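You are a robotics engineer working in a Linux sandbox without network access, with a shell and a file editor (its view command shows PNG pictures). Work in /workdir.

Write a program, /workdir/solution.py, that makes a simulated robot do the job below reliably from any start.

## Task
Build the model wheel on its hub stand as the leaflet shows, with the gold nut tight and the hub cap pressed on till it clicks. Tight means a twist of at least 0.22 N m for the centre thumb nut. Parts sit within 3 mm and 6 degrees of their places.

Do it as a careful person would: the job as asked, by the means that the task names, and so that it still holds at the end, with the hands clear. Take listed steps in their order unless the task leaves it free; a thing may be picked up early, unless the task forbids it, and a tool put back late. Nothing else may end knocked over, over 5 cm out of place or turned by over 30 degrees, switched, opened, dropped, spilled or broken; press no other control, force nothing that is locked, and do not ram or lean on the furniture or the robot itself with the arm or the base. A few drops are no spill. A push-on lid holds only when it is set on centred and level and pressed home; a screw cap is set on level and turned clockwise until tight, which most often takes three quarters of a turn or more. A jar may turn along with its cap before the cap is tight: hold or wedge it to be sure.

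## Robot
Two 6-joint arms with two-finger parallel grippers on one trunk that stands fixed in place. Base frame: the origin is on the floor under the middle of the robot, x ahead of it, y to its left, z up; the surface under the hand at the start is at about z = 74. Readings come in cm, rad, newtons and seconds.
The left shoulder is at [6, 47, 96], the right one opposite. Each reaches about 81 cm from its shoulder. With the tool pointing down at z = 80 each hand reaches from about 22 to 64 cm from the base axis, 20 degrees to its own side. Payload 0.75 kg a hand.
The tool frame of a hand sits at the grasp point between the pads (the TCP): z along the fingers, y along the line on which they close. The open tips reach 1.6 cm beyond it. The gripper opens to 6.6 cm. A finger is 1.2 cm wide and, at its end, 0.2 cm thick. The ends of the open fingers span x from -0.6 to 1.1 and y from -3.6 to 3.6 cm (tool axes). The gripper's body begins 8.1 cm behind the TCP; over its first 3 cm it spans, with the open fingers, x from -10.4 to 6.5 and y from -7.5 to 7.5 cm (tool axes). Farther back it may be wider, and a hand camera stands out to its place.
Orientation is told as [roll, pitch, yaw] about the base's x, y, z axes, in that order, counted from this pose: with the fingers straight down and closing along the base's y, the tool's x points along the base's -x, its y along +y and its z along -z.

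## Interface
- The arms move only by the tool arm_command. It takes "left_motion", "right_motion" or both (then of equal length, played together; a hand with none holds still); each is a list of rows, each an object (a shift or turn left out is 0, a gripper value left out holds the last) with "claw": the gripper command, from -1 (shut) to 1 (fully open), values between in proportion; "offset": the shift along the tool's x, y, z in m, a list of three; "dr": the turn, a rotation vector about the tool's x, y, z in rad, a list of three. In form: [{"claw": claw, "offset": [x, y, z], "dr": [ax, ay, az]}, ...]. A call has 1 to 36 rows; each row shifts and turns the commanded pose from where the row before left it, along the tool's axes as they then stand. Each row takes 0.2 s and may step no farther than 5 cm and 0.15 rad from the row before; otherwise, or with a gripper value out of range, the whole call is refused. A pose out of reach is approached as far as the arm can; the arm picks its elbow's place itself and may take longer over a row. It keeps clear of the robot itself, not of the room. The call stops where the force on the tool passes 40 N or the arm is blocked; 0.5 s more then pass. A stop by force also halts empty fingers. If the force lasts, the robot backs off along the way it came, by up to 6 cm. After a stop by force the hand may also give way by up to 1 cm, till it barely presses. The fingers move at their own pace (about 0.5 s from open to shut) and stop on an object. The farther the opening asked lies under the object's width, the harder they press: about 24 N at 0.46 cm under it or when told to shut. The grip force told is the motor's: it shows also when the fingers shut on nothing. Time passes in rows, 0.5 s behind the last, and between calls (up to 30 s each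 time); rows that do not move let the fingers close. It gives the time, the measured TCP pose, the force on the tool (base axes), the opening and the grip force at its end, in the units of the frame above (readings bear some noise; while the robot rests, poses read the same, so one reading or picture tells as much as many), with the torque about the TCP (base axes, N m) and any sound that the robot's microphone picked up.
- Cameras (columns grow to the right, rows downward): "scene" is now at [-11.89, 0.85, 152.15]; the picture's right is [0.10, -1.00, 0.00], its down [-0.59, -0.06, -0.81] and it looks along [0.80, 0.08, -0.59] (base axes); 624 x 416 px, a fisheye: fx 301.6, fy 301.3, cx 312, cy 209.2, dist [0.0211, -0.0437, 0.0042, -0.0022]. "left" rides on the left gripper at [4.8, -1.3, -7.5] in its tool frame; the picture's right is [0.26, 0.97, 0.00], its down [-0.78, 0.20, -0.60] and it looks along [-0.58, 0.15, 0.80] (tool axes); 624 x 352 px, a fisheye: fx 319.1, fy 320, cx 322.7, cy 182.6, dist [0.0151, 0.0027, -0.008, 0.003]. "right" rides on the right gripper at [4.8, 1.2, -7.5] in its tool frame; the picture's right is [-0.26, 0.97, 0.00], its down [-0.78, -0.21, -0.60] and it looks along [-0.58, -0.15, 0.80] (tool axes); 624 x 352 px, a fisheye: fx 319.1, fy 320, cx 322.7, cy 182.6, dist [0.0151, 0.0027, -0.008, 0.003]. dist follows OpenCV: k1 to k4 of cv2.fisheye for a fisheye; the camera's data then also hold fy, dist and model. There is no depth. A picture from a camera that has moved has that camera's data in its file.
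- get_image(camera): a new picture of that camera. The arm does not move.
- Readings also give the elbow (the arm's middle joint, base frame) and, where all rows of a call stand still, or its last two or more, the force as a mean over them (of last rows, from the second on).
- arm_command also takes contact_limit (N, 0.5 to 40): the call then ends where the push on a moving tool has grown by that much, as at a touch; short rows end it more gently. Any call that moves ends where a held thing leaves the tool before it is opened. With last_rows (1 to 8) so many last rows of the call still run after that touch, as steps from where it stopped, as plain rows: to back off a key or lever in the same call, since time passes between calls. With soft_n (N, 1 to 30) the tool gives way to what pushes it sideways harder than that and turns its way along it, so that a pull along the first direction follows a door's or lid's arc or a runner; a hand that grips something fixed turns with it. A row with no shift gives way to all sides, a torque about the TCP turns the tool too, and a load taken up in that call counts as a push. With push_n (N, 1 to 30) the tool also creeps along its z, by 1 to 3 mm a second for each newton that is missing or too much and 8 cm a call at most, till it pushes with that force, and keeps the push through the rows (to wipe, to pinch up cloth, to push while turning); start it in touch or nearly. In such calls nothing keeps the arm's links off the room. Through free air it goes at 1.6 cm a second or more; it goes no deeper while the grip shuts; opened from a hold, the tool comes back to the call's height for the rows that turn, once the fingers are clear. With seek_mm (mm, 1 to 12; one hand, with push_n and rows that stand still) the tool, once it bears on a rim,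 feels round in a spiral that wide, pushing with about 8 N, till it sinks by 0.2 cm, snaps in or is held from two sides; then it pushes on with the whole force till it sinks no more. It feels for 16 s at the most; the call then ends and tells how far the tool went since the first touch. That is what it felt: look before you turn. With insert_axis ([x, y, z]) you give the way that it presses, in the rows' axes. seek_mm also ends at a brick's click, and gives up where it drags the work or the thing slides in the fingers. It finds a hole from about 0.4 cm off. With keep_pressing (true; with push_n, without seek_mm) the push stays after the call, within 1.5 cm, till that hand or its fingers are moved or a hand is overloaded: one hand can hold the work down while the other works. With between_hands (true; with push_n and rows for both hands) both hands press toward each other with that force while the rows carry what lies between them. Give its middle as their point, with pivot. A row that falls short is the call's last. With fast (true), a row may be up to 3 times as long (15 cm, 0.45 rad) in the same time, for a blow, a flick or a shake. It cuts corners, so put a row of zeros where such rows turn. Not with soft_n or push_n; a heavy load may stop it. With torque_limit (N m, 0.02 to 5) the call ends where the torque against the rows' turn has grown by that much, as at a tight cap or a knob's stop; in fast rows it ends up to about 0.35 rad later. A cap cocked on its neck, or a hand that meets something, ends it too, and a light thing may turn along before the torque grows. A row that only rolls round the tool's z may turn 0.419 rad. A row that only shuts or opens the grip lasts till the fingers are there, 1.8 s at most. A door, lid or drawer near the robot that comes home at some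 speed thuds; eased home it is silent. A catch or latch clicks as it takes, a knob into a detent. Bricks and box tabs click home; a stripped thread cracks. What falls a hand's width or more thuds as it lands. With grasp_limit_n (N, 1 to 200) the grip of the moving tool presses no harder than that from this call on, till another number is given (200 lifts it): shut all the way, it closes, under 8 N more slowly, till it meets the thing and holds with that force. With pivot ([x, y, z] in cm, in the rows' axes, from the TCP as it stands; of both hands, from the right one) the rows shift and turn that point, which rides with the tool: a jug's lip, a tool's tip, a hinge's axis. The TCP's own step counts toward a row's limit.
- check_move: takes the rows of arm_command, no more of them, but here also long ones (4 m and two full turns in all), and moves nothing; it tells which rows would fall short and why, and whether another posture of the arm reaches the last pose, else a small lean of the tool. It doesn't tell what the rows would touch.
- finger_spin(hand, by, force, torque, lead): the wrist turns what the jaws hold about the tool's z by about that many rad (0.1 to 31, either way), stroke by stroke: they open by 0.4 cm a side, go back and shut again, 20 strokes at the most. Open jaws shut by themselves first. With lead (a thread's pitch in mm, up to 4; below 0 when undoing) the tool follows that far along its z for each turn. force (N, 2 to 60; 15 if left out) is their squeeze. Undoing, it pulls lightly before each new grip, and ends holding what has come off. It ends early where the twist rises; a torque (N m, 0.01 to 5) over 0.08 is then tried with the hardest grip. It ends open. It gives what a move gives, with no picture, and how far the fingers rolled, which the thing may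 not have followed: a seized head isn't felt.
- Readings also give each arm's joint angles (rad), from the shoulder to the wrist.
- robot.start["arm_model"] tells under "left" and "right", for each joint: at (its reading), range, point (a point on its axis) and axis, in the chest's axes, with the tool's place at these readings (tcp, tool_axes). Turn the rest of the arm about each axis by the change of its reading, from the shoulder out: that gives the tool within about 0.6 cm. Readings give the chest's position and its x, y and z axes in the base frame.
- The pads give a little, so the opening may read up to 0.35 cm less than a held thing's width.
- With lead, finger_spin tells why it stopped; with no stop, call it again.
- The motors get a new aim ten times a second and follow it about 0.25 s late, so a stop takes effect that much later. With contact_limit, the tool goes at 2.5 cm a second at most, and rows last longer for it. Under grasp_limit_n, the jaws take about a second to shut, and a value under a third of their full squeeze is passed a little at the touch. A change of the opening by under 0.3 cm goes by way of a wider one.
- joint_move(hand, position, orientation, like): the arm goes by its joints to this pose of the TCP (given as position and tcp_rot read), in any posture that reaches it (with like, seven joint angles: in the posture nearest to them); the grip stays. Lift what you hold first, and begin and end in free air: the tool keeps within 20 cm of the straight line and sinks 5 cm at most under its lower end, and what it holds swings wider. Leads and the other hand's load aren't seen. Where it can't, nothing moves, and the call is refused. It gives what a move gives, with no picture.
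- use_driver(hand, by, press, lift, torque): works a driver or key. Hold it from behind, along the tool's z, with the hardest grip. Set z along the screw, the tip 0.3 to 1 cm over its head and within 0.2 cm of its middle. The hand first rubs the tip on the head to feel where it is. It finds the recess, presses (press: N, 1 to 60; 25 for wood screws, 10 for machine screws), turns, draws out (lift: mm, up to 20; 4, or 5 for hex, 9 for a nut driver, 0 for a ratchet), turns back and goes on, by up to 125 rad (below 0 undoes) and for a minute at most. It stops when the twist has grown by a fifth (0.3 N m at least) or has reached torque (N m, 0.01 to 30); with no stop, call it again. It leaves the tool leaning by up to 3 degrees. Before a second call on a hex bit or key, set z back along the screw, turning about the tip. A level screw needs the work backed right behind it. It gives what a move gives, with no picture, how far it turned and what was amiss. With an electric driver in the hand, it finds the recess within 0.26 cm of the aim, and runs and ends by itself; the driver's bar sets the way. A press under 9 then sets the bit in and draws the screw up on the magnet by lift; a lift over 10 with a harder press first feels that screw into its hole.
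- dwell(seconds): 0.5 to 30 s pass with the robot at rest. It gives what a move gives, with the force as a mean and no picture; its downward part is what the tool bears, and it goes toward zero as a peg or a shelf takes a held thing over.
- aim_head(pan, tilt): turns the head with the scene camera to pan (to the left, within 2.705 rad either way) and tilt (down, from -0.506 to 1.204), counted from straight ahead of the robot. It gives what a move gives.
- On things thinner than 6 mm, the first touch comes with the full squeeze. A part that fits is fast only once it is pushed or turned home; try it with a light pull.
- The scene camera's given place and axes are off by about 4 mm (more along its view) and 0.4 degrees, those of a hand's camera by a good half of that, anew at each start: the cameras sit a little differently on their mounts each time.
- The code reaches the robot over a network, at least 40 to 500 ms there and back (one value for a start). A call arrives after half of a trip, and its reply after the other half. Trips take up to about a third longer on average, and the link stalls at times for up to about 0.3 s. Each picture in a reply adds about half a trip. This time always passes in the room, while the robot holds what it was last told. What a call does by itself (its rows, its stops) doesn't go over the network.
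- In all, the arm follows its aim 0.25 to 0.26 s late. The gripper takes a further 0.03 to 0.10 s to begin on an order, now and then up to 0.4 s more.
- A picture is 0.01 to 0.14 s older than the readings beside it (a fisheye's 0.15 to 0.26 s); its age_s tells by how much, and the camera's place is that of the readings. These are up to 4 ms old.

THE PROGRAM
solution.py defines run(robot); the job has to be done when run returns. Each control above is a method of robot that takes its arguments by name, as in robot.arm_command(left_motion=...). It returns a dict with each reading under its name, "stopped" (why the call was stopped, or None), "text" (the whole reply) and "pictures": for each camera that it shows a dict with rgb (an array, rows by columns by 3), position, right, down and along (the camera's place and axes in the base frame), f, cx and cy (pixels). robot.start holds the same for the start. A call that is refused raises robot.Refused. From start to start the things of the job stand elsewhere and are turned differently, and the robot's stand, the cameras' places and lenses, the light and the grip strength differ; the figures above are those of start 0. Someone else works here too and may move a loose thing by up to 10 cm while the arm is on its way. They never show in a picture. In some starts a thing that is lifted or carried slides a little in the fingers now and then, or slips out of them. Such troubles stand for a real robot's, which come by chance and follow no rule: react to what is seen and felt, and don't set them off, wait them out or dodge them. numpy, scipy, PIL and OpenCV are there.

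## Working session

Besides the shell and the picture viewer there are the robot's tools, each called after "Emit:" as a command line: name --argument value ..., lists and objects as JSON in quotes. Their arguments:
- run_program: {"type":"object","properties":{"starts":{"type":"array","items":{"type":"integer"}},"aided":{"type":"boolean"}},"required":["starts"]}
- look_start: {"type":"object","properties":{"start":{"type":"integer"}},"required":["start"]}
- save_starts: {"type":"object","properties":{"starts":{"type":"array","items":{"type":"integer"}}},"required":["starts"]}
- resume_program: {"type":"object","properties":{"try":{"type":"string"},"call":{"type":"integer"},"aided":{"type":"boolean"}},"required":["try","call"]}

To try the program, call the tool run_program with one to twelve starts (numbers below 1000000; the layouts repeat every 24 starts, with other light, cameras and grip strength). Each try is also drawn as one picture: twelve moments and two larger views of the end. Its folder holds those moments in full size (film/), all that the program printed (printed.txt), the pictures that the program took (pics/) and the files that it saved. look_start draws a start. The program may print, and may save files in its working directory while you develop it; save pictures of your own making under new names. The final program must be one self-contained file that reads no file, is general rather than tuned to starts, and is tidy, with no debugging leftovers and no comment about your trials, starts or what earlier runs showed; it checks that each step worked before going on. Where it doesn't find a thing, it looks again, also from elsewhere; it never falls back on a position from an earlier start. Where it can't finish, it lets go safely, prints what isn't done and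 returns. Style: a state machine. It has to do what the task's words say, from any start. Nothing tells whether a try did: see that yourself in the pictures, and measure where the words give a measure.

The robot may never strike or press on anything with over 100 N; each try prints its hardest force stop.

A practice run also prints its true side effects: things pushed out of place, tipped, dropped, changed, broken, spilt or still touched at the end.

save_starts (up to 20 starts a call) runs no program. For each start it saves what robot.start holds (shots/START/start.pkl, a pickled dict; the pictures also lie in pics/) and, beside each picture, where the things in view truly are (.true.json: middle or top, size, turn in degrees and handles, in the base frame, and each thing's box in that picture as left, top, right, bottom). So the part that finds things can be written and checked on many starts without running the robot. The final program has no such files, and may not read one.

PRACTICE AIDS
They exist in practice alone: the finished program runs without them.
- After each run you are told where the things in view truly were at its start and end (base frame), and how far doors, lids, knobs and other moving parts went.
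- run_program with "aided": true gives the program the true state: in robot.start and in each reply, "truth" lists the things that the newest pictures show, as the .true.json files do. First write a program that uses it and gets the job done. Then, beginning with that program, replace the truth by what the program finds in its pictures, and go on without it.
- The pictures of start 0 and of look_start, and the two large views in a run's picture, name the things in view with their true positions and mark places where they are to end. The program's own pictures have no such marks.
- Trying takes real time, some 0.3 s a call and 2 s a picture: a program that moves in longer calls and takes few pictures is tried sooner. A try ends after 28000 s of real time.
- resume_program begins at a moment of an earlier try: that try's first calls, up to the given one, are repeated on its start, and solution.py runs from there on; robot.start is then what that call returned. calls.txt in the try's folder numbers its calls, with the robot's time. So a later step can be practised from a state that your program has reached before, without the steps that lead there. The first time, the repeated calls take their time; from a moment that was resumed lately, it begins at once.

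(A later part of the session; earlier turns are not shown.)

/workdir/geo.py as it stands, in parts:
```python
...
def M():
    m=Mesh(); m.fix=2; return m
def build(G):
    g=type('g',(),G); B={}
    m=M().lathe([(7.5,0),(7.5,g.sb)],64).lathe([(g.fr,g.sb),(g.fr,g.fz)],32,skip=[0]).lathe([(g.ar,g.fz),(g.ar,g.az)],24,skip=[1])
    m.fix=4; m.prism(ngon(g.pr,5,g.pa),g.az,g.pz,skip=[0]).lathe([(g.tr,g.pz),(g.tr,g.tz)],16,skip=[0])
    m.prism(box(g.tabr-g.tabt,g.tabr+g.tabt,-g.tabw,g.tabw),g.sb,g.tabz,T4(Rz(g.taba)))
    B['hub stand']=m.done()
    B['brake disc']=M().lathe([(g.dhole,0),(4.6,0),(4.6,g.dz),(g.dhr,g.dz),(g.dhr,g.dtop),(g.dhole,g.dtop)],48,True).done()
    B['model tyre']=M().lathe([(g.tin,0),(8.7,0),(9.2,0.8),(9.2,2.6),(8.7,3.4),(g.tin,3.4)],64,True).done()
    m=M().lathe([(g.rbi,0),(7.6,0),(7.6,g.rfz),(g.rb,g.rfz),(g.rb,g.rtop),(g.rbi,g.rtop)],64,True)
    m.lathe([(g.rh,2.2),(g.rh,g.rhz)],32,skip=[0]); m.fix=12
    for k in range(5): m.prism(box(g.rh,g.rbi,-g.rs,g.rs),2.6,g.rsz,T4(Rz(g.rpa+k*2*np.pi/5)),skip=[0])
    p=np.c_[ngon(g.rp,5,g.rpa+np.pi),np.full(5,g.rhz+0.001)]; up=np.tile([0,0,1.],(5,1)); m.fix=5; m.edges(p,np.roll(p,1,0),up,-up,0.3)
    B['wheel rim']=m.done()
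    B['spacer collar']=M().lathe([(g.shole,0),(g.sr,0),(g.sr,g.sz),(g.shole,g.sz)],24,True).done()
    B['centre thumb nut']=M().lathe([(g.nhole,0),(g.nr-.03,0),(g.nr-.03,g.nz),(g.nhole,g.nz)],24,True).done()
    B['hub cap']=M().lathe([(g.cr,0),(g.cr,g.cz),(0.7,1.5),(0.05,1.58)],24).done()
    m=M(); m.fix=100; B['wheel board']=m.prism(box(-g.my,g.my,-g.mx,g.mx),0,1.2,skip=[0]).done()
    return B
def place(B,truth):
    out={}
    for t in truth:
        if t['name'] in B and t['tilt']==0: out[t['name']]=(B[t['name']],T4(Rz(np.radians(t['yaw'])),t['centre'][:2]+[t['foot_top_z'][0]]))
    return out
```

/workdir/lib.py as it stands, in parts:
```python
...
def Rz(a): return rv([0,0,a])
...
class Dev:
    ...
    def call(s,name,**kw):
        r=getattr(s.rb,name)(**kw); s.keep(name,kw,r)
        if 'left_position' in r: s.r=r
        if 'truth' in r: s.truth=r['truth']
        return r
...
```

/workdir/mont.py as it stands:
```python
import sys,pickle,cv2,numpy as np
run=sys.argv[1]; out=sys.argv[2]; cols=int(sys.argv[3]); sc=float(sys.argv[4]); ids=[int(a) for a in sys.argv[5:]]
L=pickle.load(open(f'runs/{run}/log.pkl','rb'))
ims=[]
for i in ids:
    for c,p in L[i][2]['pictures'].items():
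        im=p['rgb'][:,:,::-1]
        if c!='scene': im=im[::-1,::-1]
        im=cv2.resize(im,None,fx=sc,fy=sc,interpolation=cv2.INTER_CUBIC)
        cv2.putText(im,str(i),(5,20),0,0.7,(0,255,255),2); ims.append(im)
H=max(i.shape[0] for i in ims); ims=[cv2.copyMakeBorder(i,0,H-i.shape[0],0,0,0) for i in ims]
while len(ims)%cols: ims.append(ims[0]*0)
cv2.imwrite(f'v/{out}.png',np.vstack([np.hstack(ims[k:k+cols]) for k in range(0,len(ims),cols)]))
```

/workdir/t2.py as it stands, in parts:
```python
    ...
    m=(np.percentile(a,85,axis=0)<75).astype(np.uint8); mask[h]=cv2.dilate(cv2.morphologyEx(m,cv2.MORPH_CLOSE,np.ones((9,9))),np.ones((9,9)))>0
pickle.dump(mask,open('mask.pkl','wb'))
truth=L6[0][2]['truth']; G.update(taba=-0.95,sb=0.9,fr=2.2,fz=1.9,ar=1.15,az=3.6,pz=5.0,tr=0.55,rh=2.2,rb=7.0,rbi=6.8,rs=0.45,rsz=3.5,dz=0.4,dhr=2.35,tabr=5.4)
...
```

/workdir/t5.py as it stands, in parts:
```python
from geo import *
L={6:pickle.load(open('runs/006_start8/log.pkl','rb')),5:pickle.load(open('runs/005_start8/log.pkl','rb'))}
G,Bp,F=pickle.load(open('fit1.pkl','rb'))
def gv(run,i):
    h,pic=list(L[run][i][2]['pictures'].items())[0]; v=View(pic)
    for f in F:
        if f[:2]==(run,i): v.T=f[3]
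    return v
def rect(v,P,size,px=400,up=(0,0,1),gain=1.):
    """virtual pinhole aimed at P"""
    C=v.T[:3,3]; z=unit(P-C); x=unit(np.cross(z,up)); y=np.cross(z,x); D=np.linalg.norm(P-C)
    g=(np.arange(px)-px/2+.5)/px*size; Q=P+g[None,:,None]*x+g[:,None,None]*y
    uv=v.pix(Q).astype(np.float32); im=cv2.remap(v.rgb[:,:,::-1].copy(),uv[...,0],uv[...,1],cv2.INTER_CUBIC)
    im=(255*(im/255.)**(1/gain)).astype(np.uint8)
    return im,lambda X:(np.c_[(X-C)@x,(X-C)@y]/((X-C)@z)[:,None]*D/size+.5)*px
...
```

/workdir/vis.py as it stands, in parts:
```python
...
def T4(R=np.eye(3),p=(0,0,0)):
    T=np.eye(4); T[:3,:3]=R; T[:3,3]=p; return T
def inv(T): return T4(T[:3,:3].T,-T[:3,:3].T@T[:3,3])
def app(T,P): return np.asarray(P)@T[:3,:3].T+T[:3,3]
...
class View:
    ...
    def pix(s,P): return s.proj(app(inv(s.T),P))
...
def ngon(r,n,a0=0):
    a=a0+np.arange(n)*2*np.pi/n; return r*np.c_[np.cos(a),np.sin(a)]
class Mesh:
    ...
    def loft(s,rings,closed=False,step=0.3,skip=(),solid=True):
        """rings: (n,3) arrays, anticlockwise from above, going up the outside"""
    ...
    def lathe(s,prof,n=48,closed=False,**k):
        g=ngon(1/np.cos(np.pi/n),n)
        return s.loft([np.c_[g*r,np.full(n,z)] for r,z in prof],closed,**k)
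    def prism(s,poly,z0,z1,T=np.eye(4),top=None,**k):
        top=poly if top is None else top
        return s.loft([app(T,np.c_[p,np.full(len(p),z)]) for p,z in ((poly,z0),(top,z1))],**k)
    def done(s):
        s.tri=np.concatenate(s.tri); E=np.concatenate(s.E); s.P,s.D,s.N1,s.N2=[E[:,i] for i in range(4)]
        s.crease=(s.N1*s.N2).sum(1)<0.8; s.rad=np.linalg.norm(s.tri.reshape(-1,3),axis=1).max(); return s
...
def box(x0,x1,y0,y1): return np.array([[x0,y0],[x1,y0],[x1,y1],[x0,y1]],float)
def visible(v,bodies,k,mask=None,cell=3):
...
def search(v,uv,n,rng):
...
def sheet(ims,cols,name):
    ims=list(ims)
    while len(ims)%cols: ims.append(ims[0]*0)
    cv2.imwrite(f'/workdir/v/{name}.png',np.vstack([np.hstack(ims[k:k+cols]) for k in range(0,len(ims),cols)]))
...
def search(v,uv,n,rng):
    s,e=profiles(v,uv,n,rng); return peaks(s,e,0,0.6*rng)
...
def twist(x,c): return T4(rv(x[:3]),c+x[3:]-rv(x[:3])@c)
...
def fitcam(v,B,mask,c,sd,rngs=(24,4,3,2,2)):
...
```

View /workdir/v/a.png

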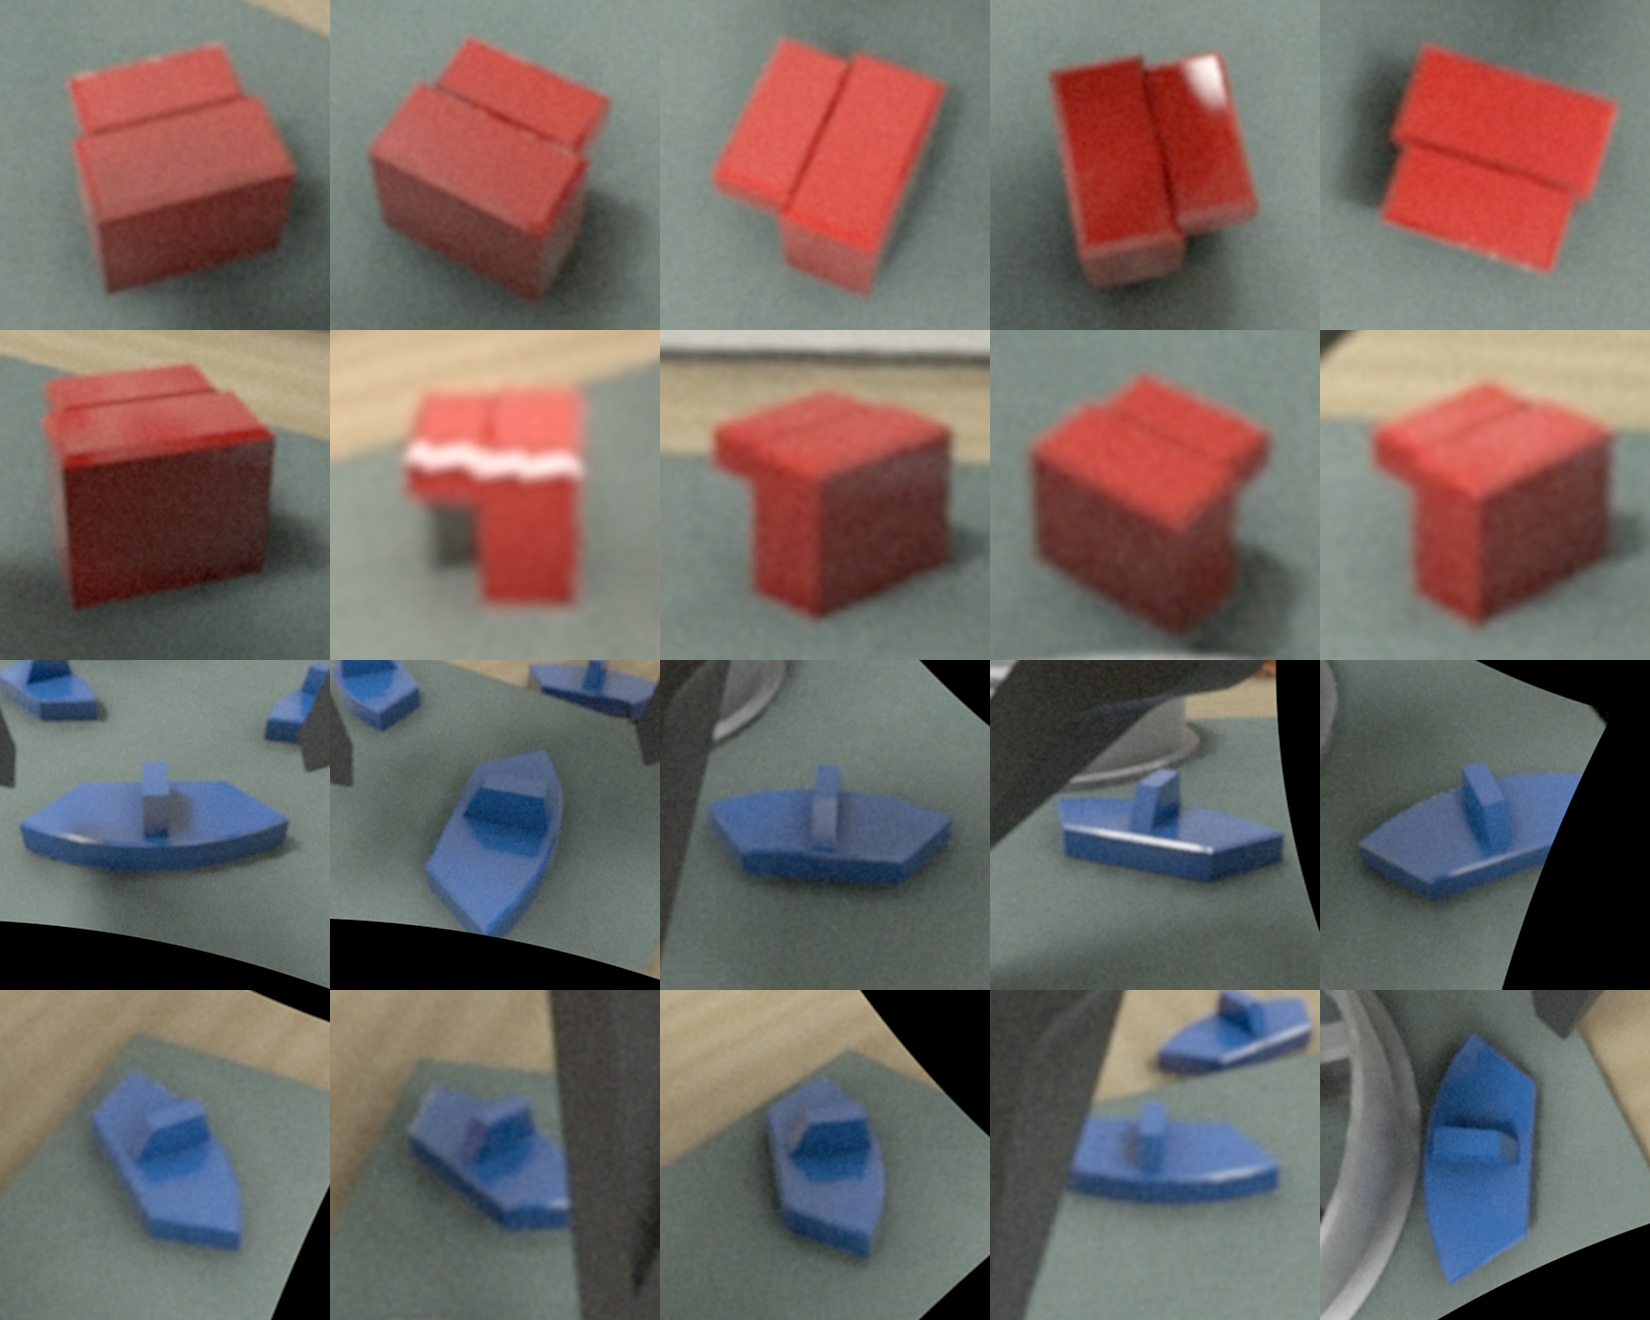

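```bash
cd /workdir && cat > t10.py <<'E'
from geo import *
import geo
from lib import *
L={6:pickle.load(open('runs/006_start8/log.pkl','rb')),5:pickle.load(open('runs/005_start8/log.pkl','rb'))}
G,Bp,F=pickle.load(open('fit1.pkl','rb')); mask=pickle.load(open('mask.pkl','rb'))
print({k:round(float(x),3) for k,x in G.items()})
G.update(pa=np.pi,c0=-0.15,c1=1.25,c2=-1.25,cw=1.4,cw2=1.25,ch=2.35,cu=1.75,ch2=2.33,io=1.4,icx=0.45,icy=3.45,ix=-1.4,iy=2.05,ih=0.8,f0=-1.1,f1=1.1,f2=-0.6,f3=1.1,fw=0.3,fh=2.1,pz2=4.8,pr2=1.0,
 t1=8.5,tz1=0.8,tz2=2.6,tin2=7.3,lw=0.75,lz=2.3,tabz2=1.9)
def build(G):
    g=type('g',(),G); B=geo.build(G)
    m=M().lathe([(7.5,0),(7.5,g.sb)],64).lathe([(g.fr,g.sb),(g.fr,g.fz)],32,skip=[0]).lathe([(g.ar,g.fz),(g.ar,g.az)],24,skip=[1])
    m.fix=4; m.loft([np.c_[ngon(r,5,g.pa),np.full(5,z)] for r,z in ((g.pr,g.az),(g.pr,g.pz2),(g.pr2,g.pz))],skip=[0]).lathe([(g.tr,g.pz),(g.tr,g.tz)],16,skip=[0])
    m.prism(box(g.tabr-g.tabt,g.tabr+g.tabt,-g.tabw,g.tabw),g.sb,g.tabz,T4(Rz(g.taba))); B['hub stand']=m.done()
    m=M(); m.fix=14; m.prism(box(g.c0,g.c1,-g.cw,g.cw),0,g.ch).prism(box(g.c2,g.c0,-g.cw2,g.cw2),g.cu,g.ch2); B['brake caliper']=m.done()
    y=np.linspace(-1,1,9); sag=g.io-g.icx; R=(g.icy**2+sag**2)/2/sag; a=np.arcsin(g.icy/R)*y
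    m=M(); m.fix=8; m.prism(np.r_[np.c_[g.io-R+R*np.cos(a),R*np.sin(a)],[[g.ix,g.iy],[g.ix,-g.iy]]],0,g.ih).prism(box(g.f0,g.f1,-g.fw,g.fw),g.ih,g.fh,top=box(g.f2,g.f3,-g.fw,g.fw)); m.done()
    for k in range(5): B[f'ins{k}']=m
    B['model tyre']=M().lathe([(g.tin,0),(g.t1,0),(9.2,g.tz1),(9.2,g.tz2),(g.t1,3.4),(g.tin,3.4)],64,True).done()
    return B
truth=L[6][0][2]['truth']; k=0
FL=float(sys.argv[1]); FL2=float(sys.argv[2])
for t in truth:
    if 'insert' in t['name']: Bp[f'ins{k}']=T4(Rz(np.radians(t['yaw']+FL)),t['centre'][:2]+[t['foot_top_z'][0]]); k+=1
    if 'caliper' in t['name']: Bp[t['name']]=T4(Rz(np.radians(t['yaw']+FL2)),t['centre'][:2]+[t['foot_top_z'][0]])
names=list(Bp); Ms=build(G); V=[];items=[]
for run,i,h,T in F:
    if (run,i) in [(6,91),(6,117),(5,36)]: continue
    v=View(L[run][i][2]['pictures'][h]); v.T=T; V.append(v); items.append((run,i,h))
for run,i,h in [(5,31,'right'),(5,46,'right'),(5,48,'right')]:
    v=View(L[run][i][2]['pictures'][h]); fitcam(v,{k:(Ms[k],Bp[k]) for k in names if k!='wheel rim'},mask[h],np.array(L[run][i-1][2][h+'_position']),[0.02]*3+[0.3]*3); V.append(v); items.append((run,i,h))
keys=[k for k in G if k not in('mx','my','tz','rtop','io','c1','tin2','lw','lz','tabz2')]
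for it,rng in enumerate([5,5,4,4,3,3,3,2,2,2] if len(sys.argv)>3 else []):
    Ms=build(G); Md=[build({**G,k:G[k]+0.01}) for k in keys] 
    nv=len(V); N=6*nv+3*len(names)+len(keys); Hs=np.zeros((N,N)); b=np.zeros(N); tot=[]
    for a,v in enumerate(V):
        B={k:(Ms[k],Bp[k]) for k in names}
        for bi,k in enumerate(names):
            if k=='wheel rim' and items[a][0]==5 and items[a][1]>24: continue
            i,uv,n=visible(v,B,k,mask[items[a][2]])
            if len(i)<4: continue
            off,w=search(v,uv,n,rng); w=w/(1+(off/(0.25*rng))**2)
            P=app(Bp[k],Ms[k].P[i]); J=np.zeros((len(i),N)); d=lambda Q:((v.pix(Q)-uv)*n).sum(1)
            for j in range(6): J[:,6*a+j]=d(app(inv(twist(np.eye(6)[j]*1e-4,v.T[:3,3])),P))/1e-4
            for jj,j in enumerate((2,3,4)): J[:,6*nv+3*bi+jj]=d(app(twist(np.eye(6)[j]*1e-4,Bp[k][:3,3]),P))/1e-4
            for j,Mj in enumerate(Md): J[:,6*nv+3*len(names)+j]=d(app(Bp[k],Mj[k].P[i]))/0.01
            nz=np.nonzero(np.abs(J).sum(0)>1e-6)[0]; J=J[:,nz]
            Hs[np.ix_(nz,nz)]+=J.T@(J*w[:,None]); b[nz]+=J.T@(w*off); tot.append(np.abs(off[w>0.1]))
    pr=np.r_[np.tile([1/0.03**2]*3+[1/0.5**2]*3,nv),np.tile([1/0.02**2,1/0.05**2,1/0.05**2],len(names)),np.full(len(keys),1/0.1**2)]
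    x=np.linalg.solve(Hs+np.diag(pr),b)
    for a,v in enumerate(V): v.T=twist(x[6*a:6*a+6],v.T[:3,3])@v.T
    for bi,k in enumerate(names):
        if k not in('hub stand','wheel board'): Bp[k]=twist(np.r_[0,0,x[6*nv+3*bi:6*nv+3*bi+3],0],Bp[k][:3,3])@Bp[k]
    for j,k in enumerate(keys): G[k]+=x[6*nv+3*len(names)+j]
    print(it,np.median(np.concatenate(tot)))
print({k:round(float(x),3) for k,x in G.items()})
pickle.dump((G,Bp,[(*it,v.T) for it,v in zip(items,V)]),open('fit2.pkl','wb'))
Ms=build(G);B={k:(Ms[k],Bp[k]) for k in names}
from t5 import rect
ims=[]
def tile(key,k,size,dz):
    v=V[[i[:2] for i in items].index(key)]; im,f=rect(v,Bp[k][:3,3]+[0,0,dz],size,390,gain=1.4); i,uv,n=visible(v,B,k,cell=2)
    for p in f(app(Bp[k],Ms[k].P[i])): cv2.circle(im,(int(p[0]),int(p[1])),1,(0,255,255),-1)
    ims.append(im)
for key in [(6,108),(6,112),(6,114),(5,31),(5,17)]: tile(key,'brake caliper',5,1.2)
for key,k in [((5,46),'ins2'),((5,48),'ins2'),((5,39),'ins1'),((5,41),'ins1'),((6,97),'ins0')]: tile(key,k,9,1)
for key in [(6,64),(6,70),(6,76),(6,82),(6,86)]: tile(key,'hub stand',8,4.5)
for key in [(5,52),(5,54),(5,57)]: tile(key,'model tyre',22,1.7)
for key in [(6,93),(6,101)]: tile(key,'wheel rim',17,2)
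sheet(ims,5,'a')
E
python t10.py 0 0
```

```text
{'sb': 1.105, 'fr': 2.233, 'fz': 2.108, 'ar': 1.235, 'az': 3.6, 'pr': 1.147, 'pz': 5.05, 'pa': -0.031, 'tr': 0.532, 'tz': 8.4, 'tabr': 5.502, 'taba': -0.943, 'tabw': 0.787, 'tabt': 0.244, 'tabz': 2.149, 'dz': 0.524, 'dhr': 2.375, 'dhole': 1.282, 'dtop': 1.541, 'tin': 7.145, 'rb': 6.948, 'rbi': 6.655, 'rh': 2.226, 'rp': 1.218, 'rs': 0.481, 'rsz': 3.256, 'rhz': 3.423, 'rtop': 3.6, 'rfz': 0.333, 'rpa': -0.005, 'shole': 0.646, 'sr': 1.825, 'sz': 0.855, 'nr': 1.751, 'nz': 1.262, 'nhole': 0.588, 'cr': 1.255, 'cz': 1.148, 'mx': 15.5, 'my': 41.0}
{'sb': 1.105, 'fr': 2.233, 'fz': 2.108, 'ar': 1.235, 'az': 3.6, 'pr': 1.147, 'pz': 5.05, 'pa': 3.142, 'tr': 0.532, 'tz': 8.4, 'tabr': 5.502, 'taba': -0.943, 'tabw': 0.787, 'tabt': 0.244, 'tabz': 2.149, 'dz': 0.524, 'dhr': 2.375, 'dhole': 1.282, 'dtop': 1.541, 'tin': 7.145, 'rb': 6.948, 'rbi': 6.655, 'rh': 2.226, 'rp': 1.218, 'rs': 0.481, 'rsz': 3.256, 'rhz': 3.423, 'rtop': 3.6, 'rfz': 0.333, 'rpa': -0.005, 'shole': 0.646, 'sr': 1.825, 'sz': 0.855, 'nr': 1.751, 'nz': 1.262, 'nhole': 0.588, 'cr': 1.255, 'cz': 1.148, 'mx': 15.5, 'my': 41.0, 'c0': -0.15, 'c1': 1.25, 'c2': -1.25, 'cw': 1.4, 'cw2': 1.25, 'ch': 2.35, 'cu': 1.75, 'ch2': 2.33, 'io': 1.4, 'icx': 0.45, 'icy': 3.45, 'ix': -1.4, 'iy': 2.05, 'ih': 0.8, 'f0': -1.1, 'f1': 1.1, 'f2': -0.6, 'f3': 1.1, 'fw': 0.3, 'fh': 2.1, 'pz2': 4.8, 'pr2': 1.0, 't1': 8.5, 'tz1': 0.8, 'tz2': 2.6, 'tin2': 7.3, 'lw': 0.75, 'lz': 2.3, 'tabz2': 1.9}
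```

View /workdir/v/a.png

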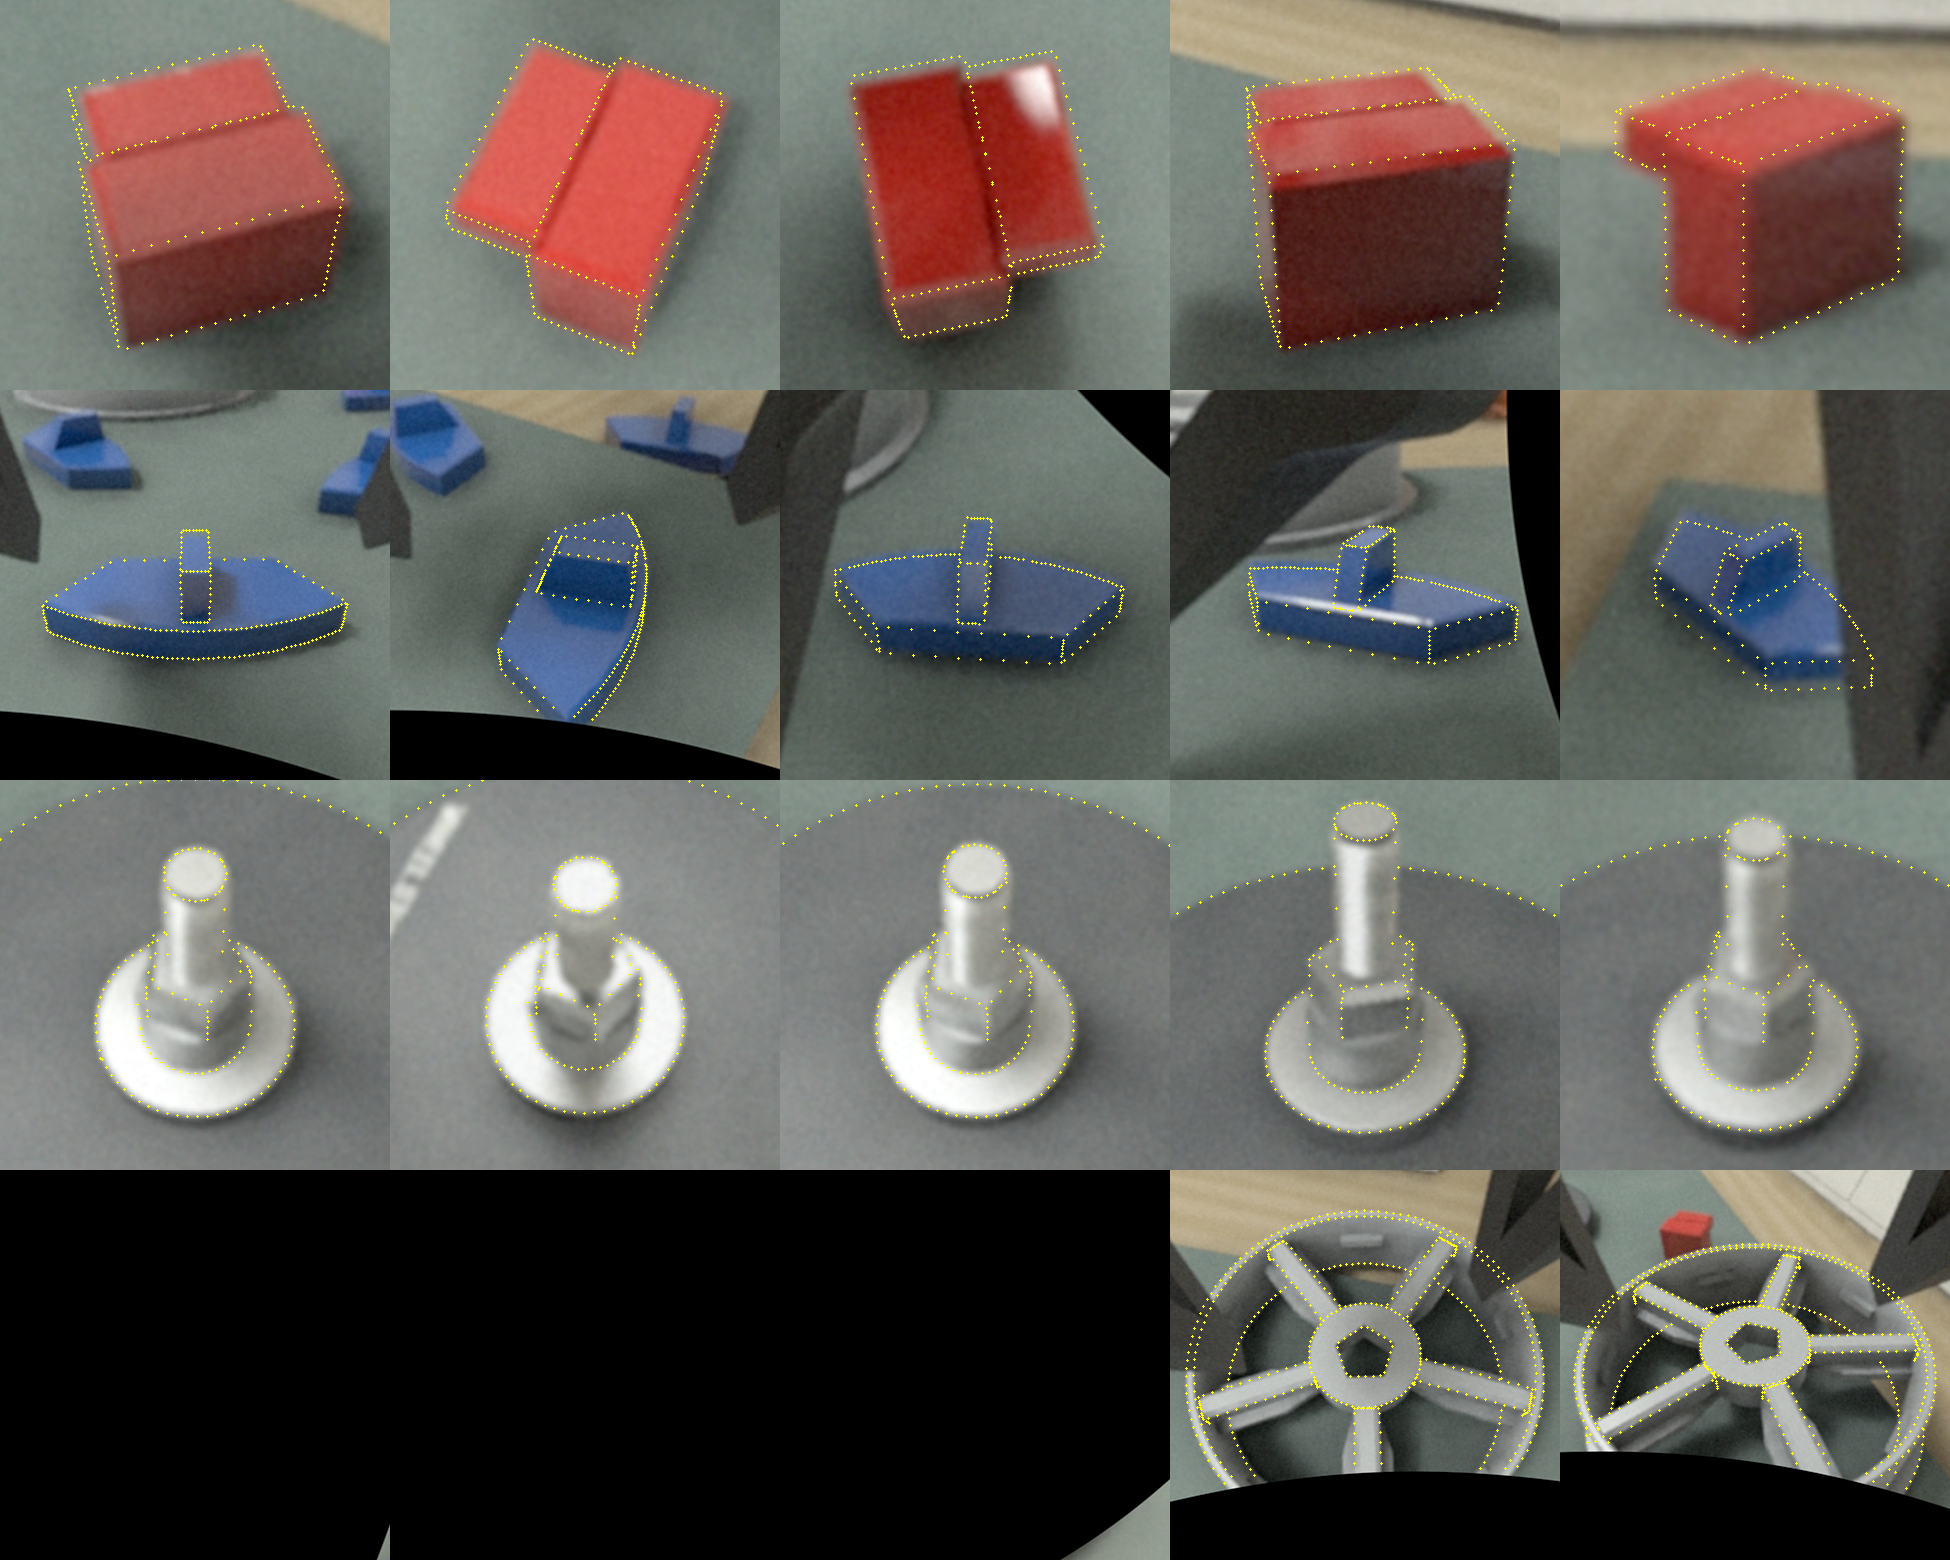

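```bash
cd /workdir && sed -i "s/for key in \[(5,52),(5,54),(5,57)\]: tile(key,'model tyre',22,1.7)/for key in [(5,62),(5,64),(5,67)]: tile(key,'brake disc',11,1)/" t10.py && time python t10.py 0 0 fit | tail -2; python - <<'E'
import pickle
for r in ('005_start8','006_start8'):
    L=pickle.load(open(f'/workdir/runs/{r}/log.pkl','rb')); print([(i,list(l[2]['pictures'])[0][0]) for i,l in enumerate(L) if l[2].get('pictures')])
E
python mont.py 005_start8 b 3 1 52 54 57 60 62 64
```

```text
9 0.3389921486377716
{'sb': 1.102, 'fr': 2.231, 'fz': 2.114, 'ar': 1.233, 'az': 3.6, 'pr': 1.208, 'pz': 5.034, 'pa': 3.153, 'tr': 0.533, 'tz': 8.4, 'tabr': 5.511, 'taba': -0.937, 'tabw': 0.773, 'tabt': 0.26, 'tabz': 2.153, 'dz': 0.526, 'dhr': 2.376, 'dhole': 1.284, 'dtop': 1.539, 'tin': 7.148, 'rb': 6.931, 'rbi': 6.647, 'rh': 2.224, 'rp': 1.218, 'rs': 0.482, 'rsz': 3.236, 'rhz': 3.405, 'rtop': 3.6, 'rfz': 0.327, 'rpa': -0.009, 'shole': 0.634, 'sr': 1.826, 'sz': 0.815, 'nr': 1.758, 'nz': 1.233, 'nhole': 0.588, 'cr': 1.256, 'cz': 1.151, 'mx': 15.5, 'my': 41.0, 'c0': -0.151, 'c1': 1.25, 'c2': -1.214, 'cw': 1.387, 'cw2': 1.18, 'ch': 2.192, 'cu': 1.639, 'ch2': 2.255, 'io': 1.4, 'icx': 0.416, 'icy': 3.432, 'ix': -1.462, 'iy': 2.093, 'ih': 0.81, 'f0': -1.117, 'f1': 1.109, 'f2': -0.561, 'f3': 0.954, 'fw': 0.308, 'fh': 1.972, 'pz2': 4.763, 'pr2': 1.002, 't1': 8.694, 'tz1': 0.415, 'tz2': 2.784, 'tin2': 7.3, 'lw': 0.75, 'lz': 2.3, 'tabz2': 1.9}
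[(0, 's'), (4, 'r'), (6, 'r'), (8, 'r'), (10, 'r'), (13, 'r'), (15, 'r'), (17, 'r'), (19, 'r'), (22, 'r'), (24, 'r'), (26, 'r'), (29, 'r'), (31, 'r'), (34, 'r'), (36, 'r'), (39, 'r'), (41, 'r'), (44, 'r'), (46, 'r'), (48, 'r'), (52, 'l'), (54, 'l'), (57, 'l'), (59, 'l'), (62, 'l'), (64, 'l'), (67, 'l')]
[(0, 's'), (64, 'r'), (66, 'r'), (68, 'r'), (70, 'r'), (72, 'r'), (74, 'r'), (76, 'r'), (78, 'r'), (80, 'r'), (82, 'r'), (84, 'r'), (86, 'r'), (88, 'r'), (91, 'r'), (93, 'r'), (95, 'r'), (97, 'r'), (99, 'r'), (101, 'r'), (103, 'r'), (105, 'r'), (108, 'r'), (110, 'r'), (112, 'r'), (114, 'r'), (117, 'r'), (120, 'r'), (122, 'r'), (124, 'r'), (126, 'r'), (128, 'r'), (130, 'r'), (133, 'r'), (135, 'r'), (137, 'r'), (139, 'r'), (141, 'r')]
real	0m20.422s
user	0m34.722s
sys	0m0.367s
```

View /workdir/v/a.png

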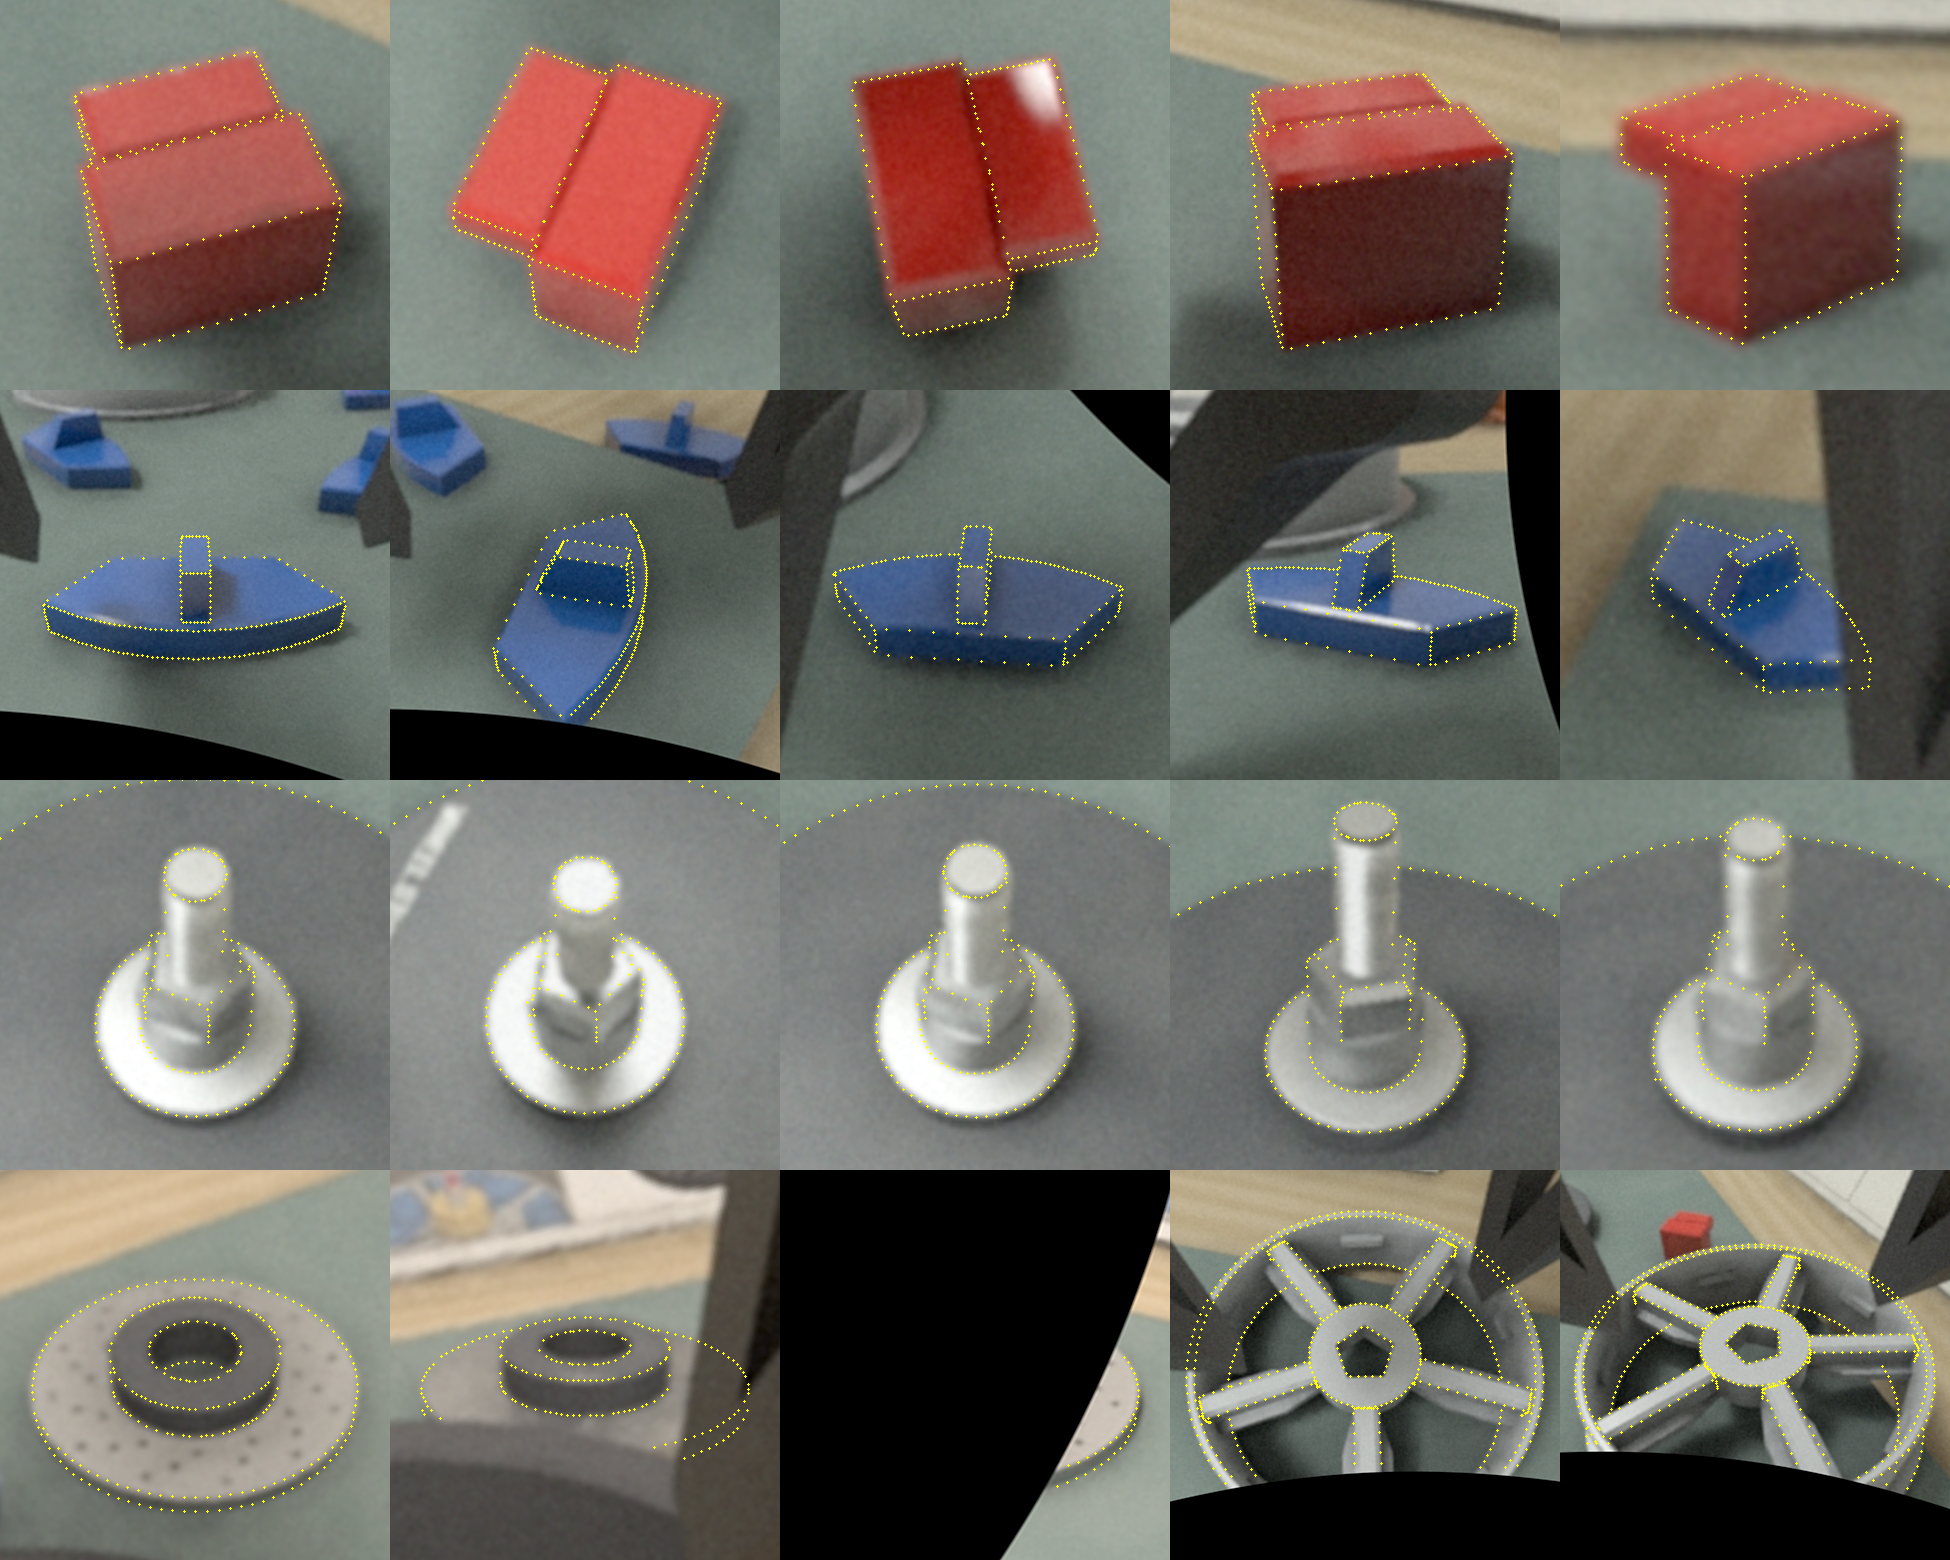

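```bash
cd /workdir && python - <<'E'
import pickle,json,glob,numpy as np
for s in range(24):
    T=json.load(open(glob.glob(f'shots/{s}/pics/*scene.true.json')[0]))
    if s==0: print(type(T), T.keys() if isinstance(T,dict) else T[0])
    T=T if isinstance(T,list) else T['things']
    print(s,[(t['name'][:9],t['centre'],t.get('yaw')) for t in T if not any(k in t['name'] for k in('insert','brake','rim','tyre','spacer','nut','cap','board'))])
r=pickle.load(open('shots/0/start.pkl','rb'))
print(r['arm_model']['right']); print({k:v for k,v in r['pictures']['left'].items() if k!='rgb'})
L=pickle.load(open('runs/007_start7/log.pkl','rb')); print(L[30][2]['text']); print(L[30][2].keys())
E
python mont.py 007_start9 a 1 3 4
```

```text
<class 'dict'> dict_keys(['time_s', 'things'])
0 [('hub stand', [41.5, 0.5, 79.4], -90.0)]
1 [('hub stand', [41.5, 0.5, 79.4], -90.0)]
2 [('hub stand', [41.5, 0.5, 79.4], -90.0)]
3 [('hub stand', [46.5, -9.5, 79.4], -90.0)]
4 [('hub stand', [46.5, -4.5, 79.4], -90.0)]
5 [('hub stand', [41.5, 0.5, 79.4], -90.0)]
6 [('hub stand', [51.5, 0.5, 79.4], -90.0)]
7 [('hub stand', [46.5, 0.5, 79.4], -90.0)]
8 [('hub stand', [41.5, 0.5, 79.4], -90.0), ('wheel lea', [77.0, 0.4, 87.3], -88.0)]
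9 [('hub stand', [46.5, -4.5, 79.4], -90.0)]
10 [('hub stand', [46.5, -4.5, 79.4], -90.0)]
11 [('hub stand', [46.5, -4.5, 79.4], -90.0)]
12 [('hub stand', [46.5, -4.5, 79.4], -90.0)]
13 [('hub stand', [41.5, 0.5, 79.4], -90.0)]
14 [('hub stand', [41.5, 0.5, 79.4], -90.0)]
15 [('hub stand', [41.5, 0.5, 79.4], -90.0)]
16 [('hub stand', [41.5, 0.5, 79.4], -90.0)]
17 [('hub stand', [46.5, -4.5, 79.4], -90.0)]
18 [('hub stand', [41.5, 0.5, 79.4], -90.0)]
19 [('hub stand', [46.5, -4.5, 79.4], -90.0)]
20 [('hub stand', [46.5, -4.5, 79.4], -90.0)]
21 [('hub stand', [51.5, 0.5, 79.4], -90.0)]
22 [('hub stand', [46.5, -4.5, 79.4], -90.0)]
23 [('hub stand', [41.5, 0.5, 79.4], -90.0)]
{'at': [0.88226, 0.1487, 0.0, 1.44356, 0.00017, 1.56207, 0.8772], 'range': [[-3.05433, 3.05433], [-1.81514, 1.22173], [0.0, 0.0], [0.03491, 3.10669], [-3.05433, 3.05433], [-1.8326, 2.19911], [-3.05433, 3.05433]], 'point': [[6.0, -47.0, -4.81], [6.0, -47.0, 0.0], [6.0, -47.0, 0.0], [12.57, -39.02, 28.79], [25.27, -23.58, 28.36], [31.62, -15.86, 28.14], [31.54, -15.96, 17.67]], 'axis': [[0.0, 0.0, 1.0], [-0.7722, 0.6354, 0.0], [0.0, 0.0, 0.0], [-0.7722, 0.6354, 0.0], [0.6353, 0.772, -0.0215], [-0.7722, 0.6354, 0.0002], [-0.0082, -0.0097, -0.9999]], 'slides': [False, False, False, False, False, False, False], 'tcp': [31.47, -16.05, 8.17], 'tool_axes': [[-1.0, -0.0043, 0.0075], [-0.0044, 0.9999, -0.0097], [-0.0074, -0.0097, -0.9999]]}
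{'position': array([ 33.59,  15.11, 104.21]), 'right': array([-0.2507,  0.968 ,  0.0127]), 'down': array([0.7829, 0.1951, 0.5907]), 'along': array([ 0.5693,  0.158 , -0.8068]), 'f': 319.1, 'cx': 322.7, 'cy': 182.6, 'fy': 320.0, 'dist': array([ 0.0151,  0.0027, -0.008 ,  0.003 ]), 'model': 'fisheye', 'age_s': 0.178}
time_s: 43.4
left_position: [28.06, 29.88, 99.85]
left_tcp_rot: [-0.002, -0.005, -0.604]
left_force: [3.5, -3.4, -1.4]
left_mean force: [4.44, -3.2, 0.06]
left_wrist_torque: [-0.13, -0.1, 0.01]
left_width: 6.58
left_finger_force: 0.1
left_joint angles: [0.658, -0.243, 0.0, 2.039, 0.002, 1.339, 0.054]
left_elbow: [4.9, 47.89, 126.61]
right_position: [46.77, 0.48, 83.3]
right_tcp_rot: [-0.002, -0.356, 0.864]
right_force: [-4.6, -6.6, 1.8]
right_mean force: [-1.96, -2.69, 2.23]
right_wrist_torque: [0.19, -0.11, 0.01]
right_width: 1.1
right_finger_force: 32.5
right_joint angles: [0.862, 0.878, 0.0, 0.983, -0.002, 0.927, -0.002]
right_elbow: [23.49, -26.61, 110.59]
right joints allow a turn about the tool's z of: [2.967, -2.967]
chest position: [0.01, -0.0, 96.01]
chest axes: [[1.0, 0.0, 0.0], [0.0, 1.0, 0.0], [0.0, 0.0, 1.0]]
head pan, tilt: [-0.138, 1.201]
dict_keys(['stopped', 'text', 'time_s', 'left_position', 'left_tcp_rot', 'left_force', 'left_mean force', 'left_wrist_torque', 'left_width', 'left_finger_force', 'left_joint angles', 'left_elbow', 'right_position', 'right_tcp_rot', 'right_force', 'right_mean force', 'right_wrist_torque', 'right_width', 'right_finger_force', 'right_joint angles', 'right_elbow', "right joints allow a turn about the tool's z of", 'chest position', 'chest axes', 'head pan, tilt', 'truth', 'pictures'])
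```

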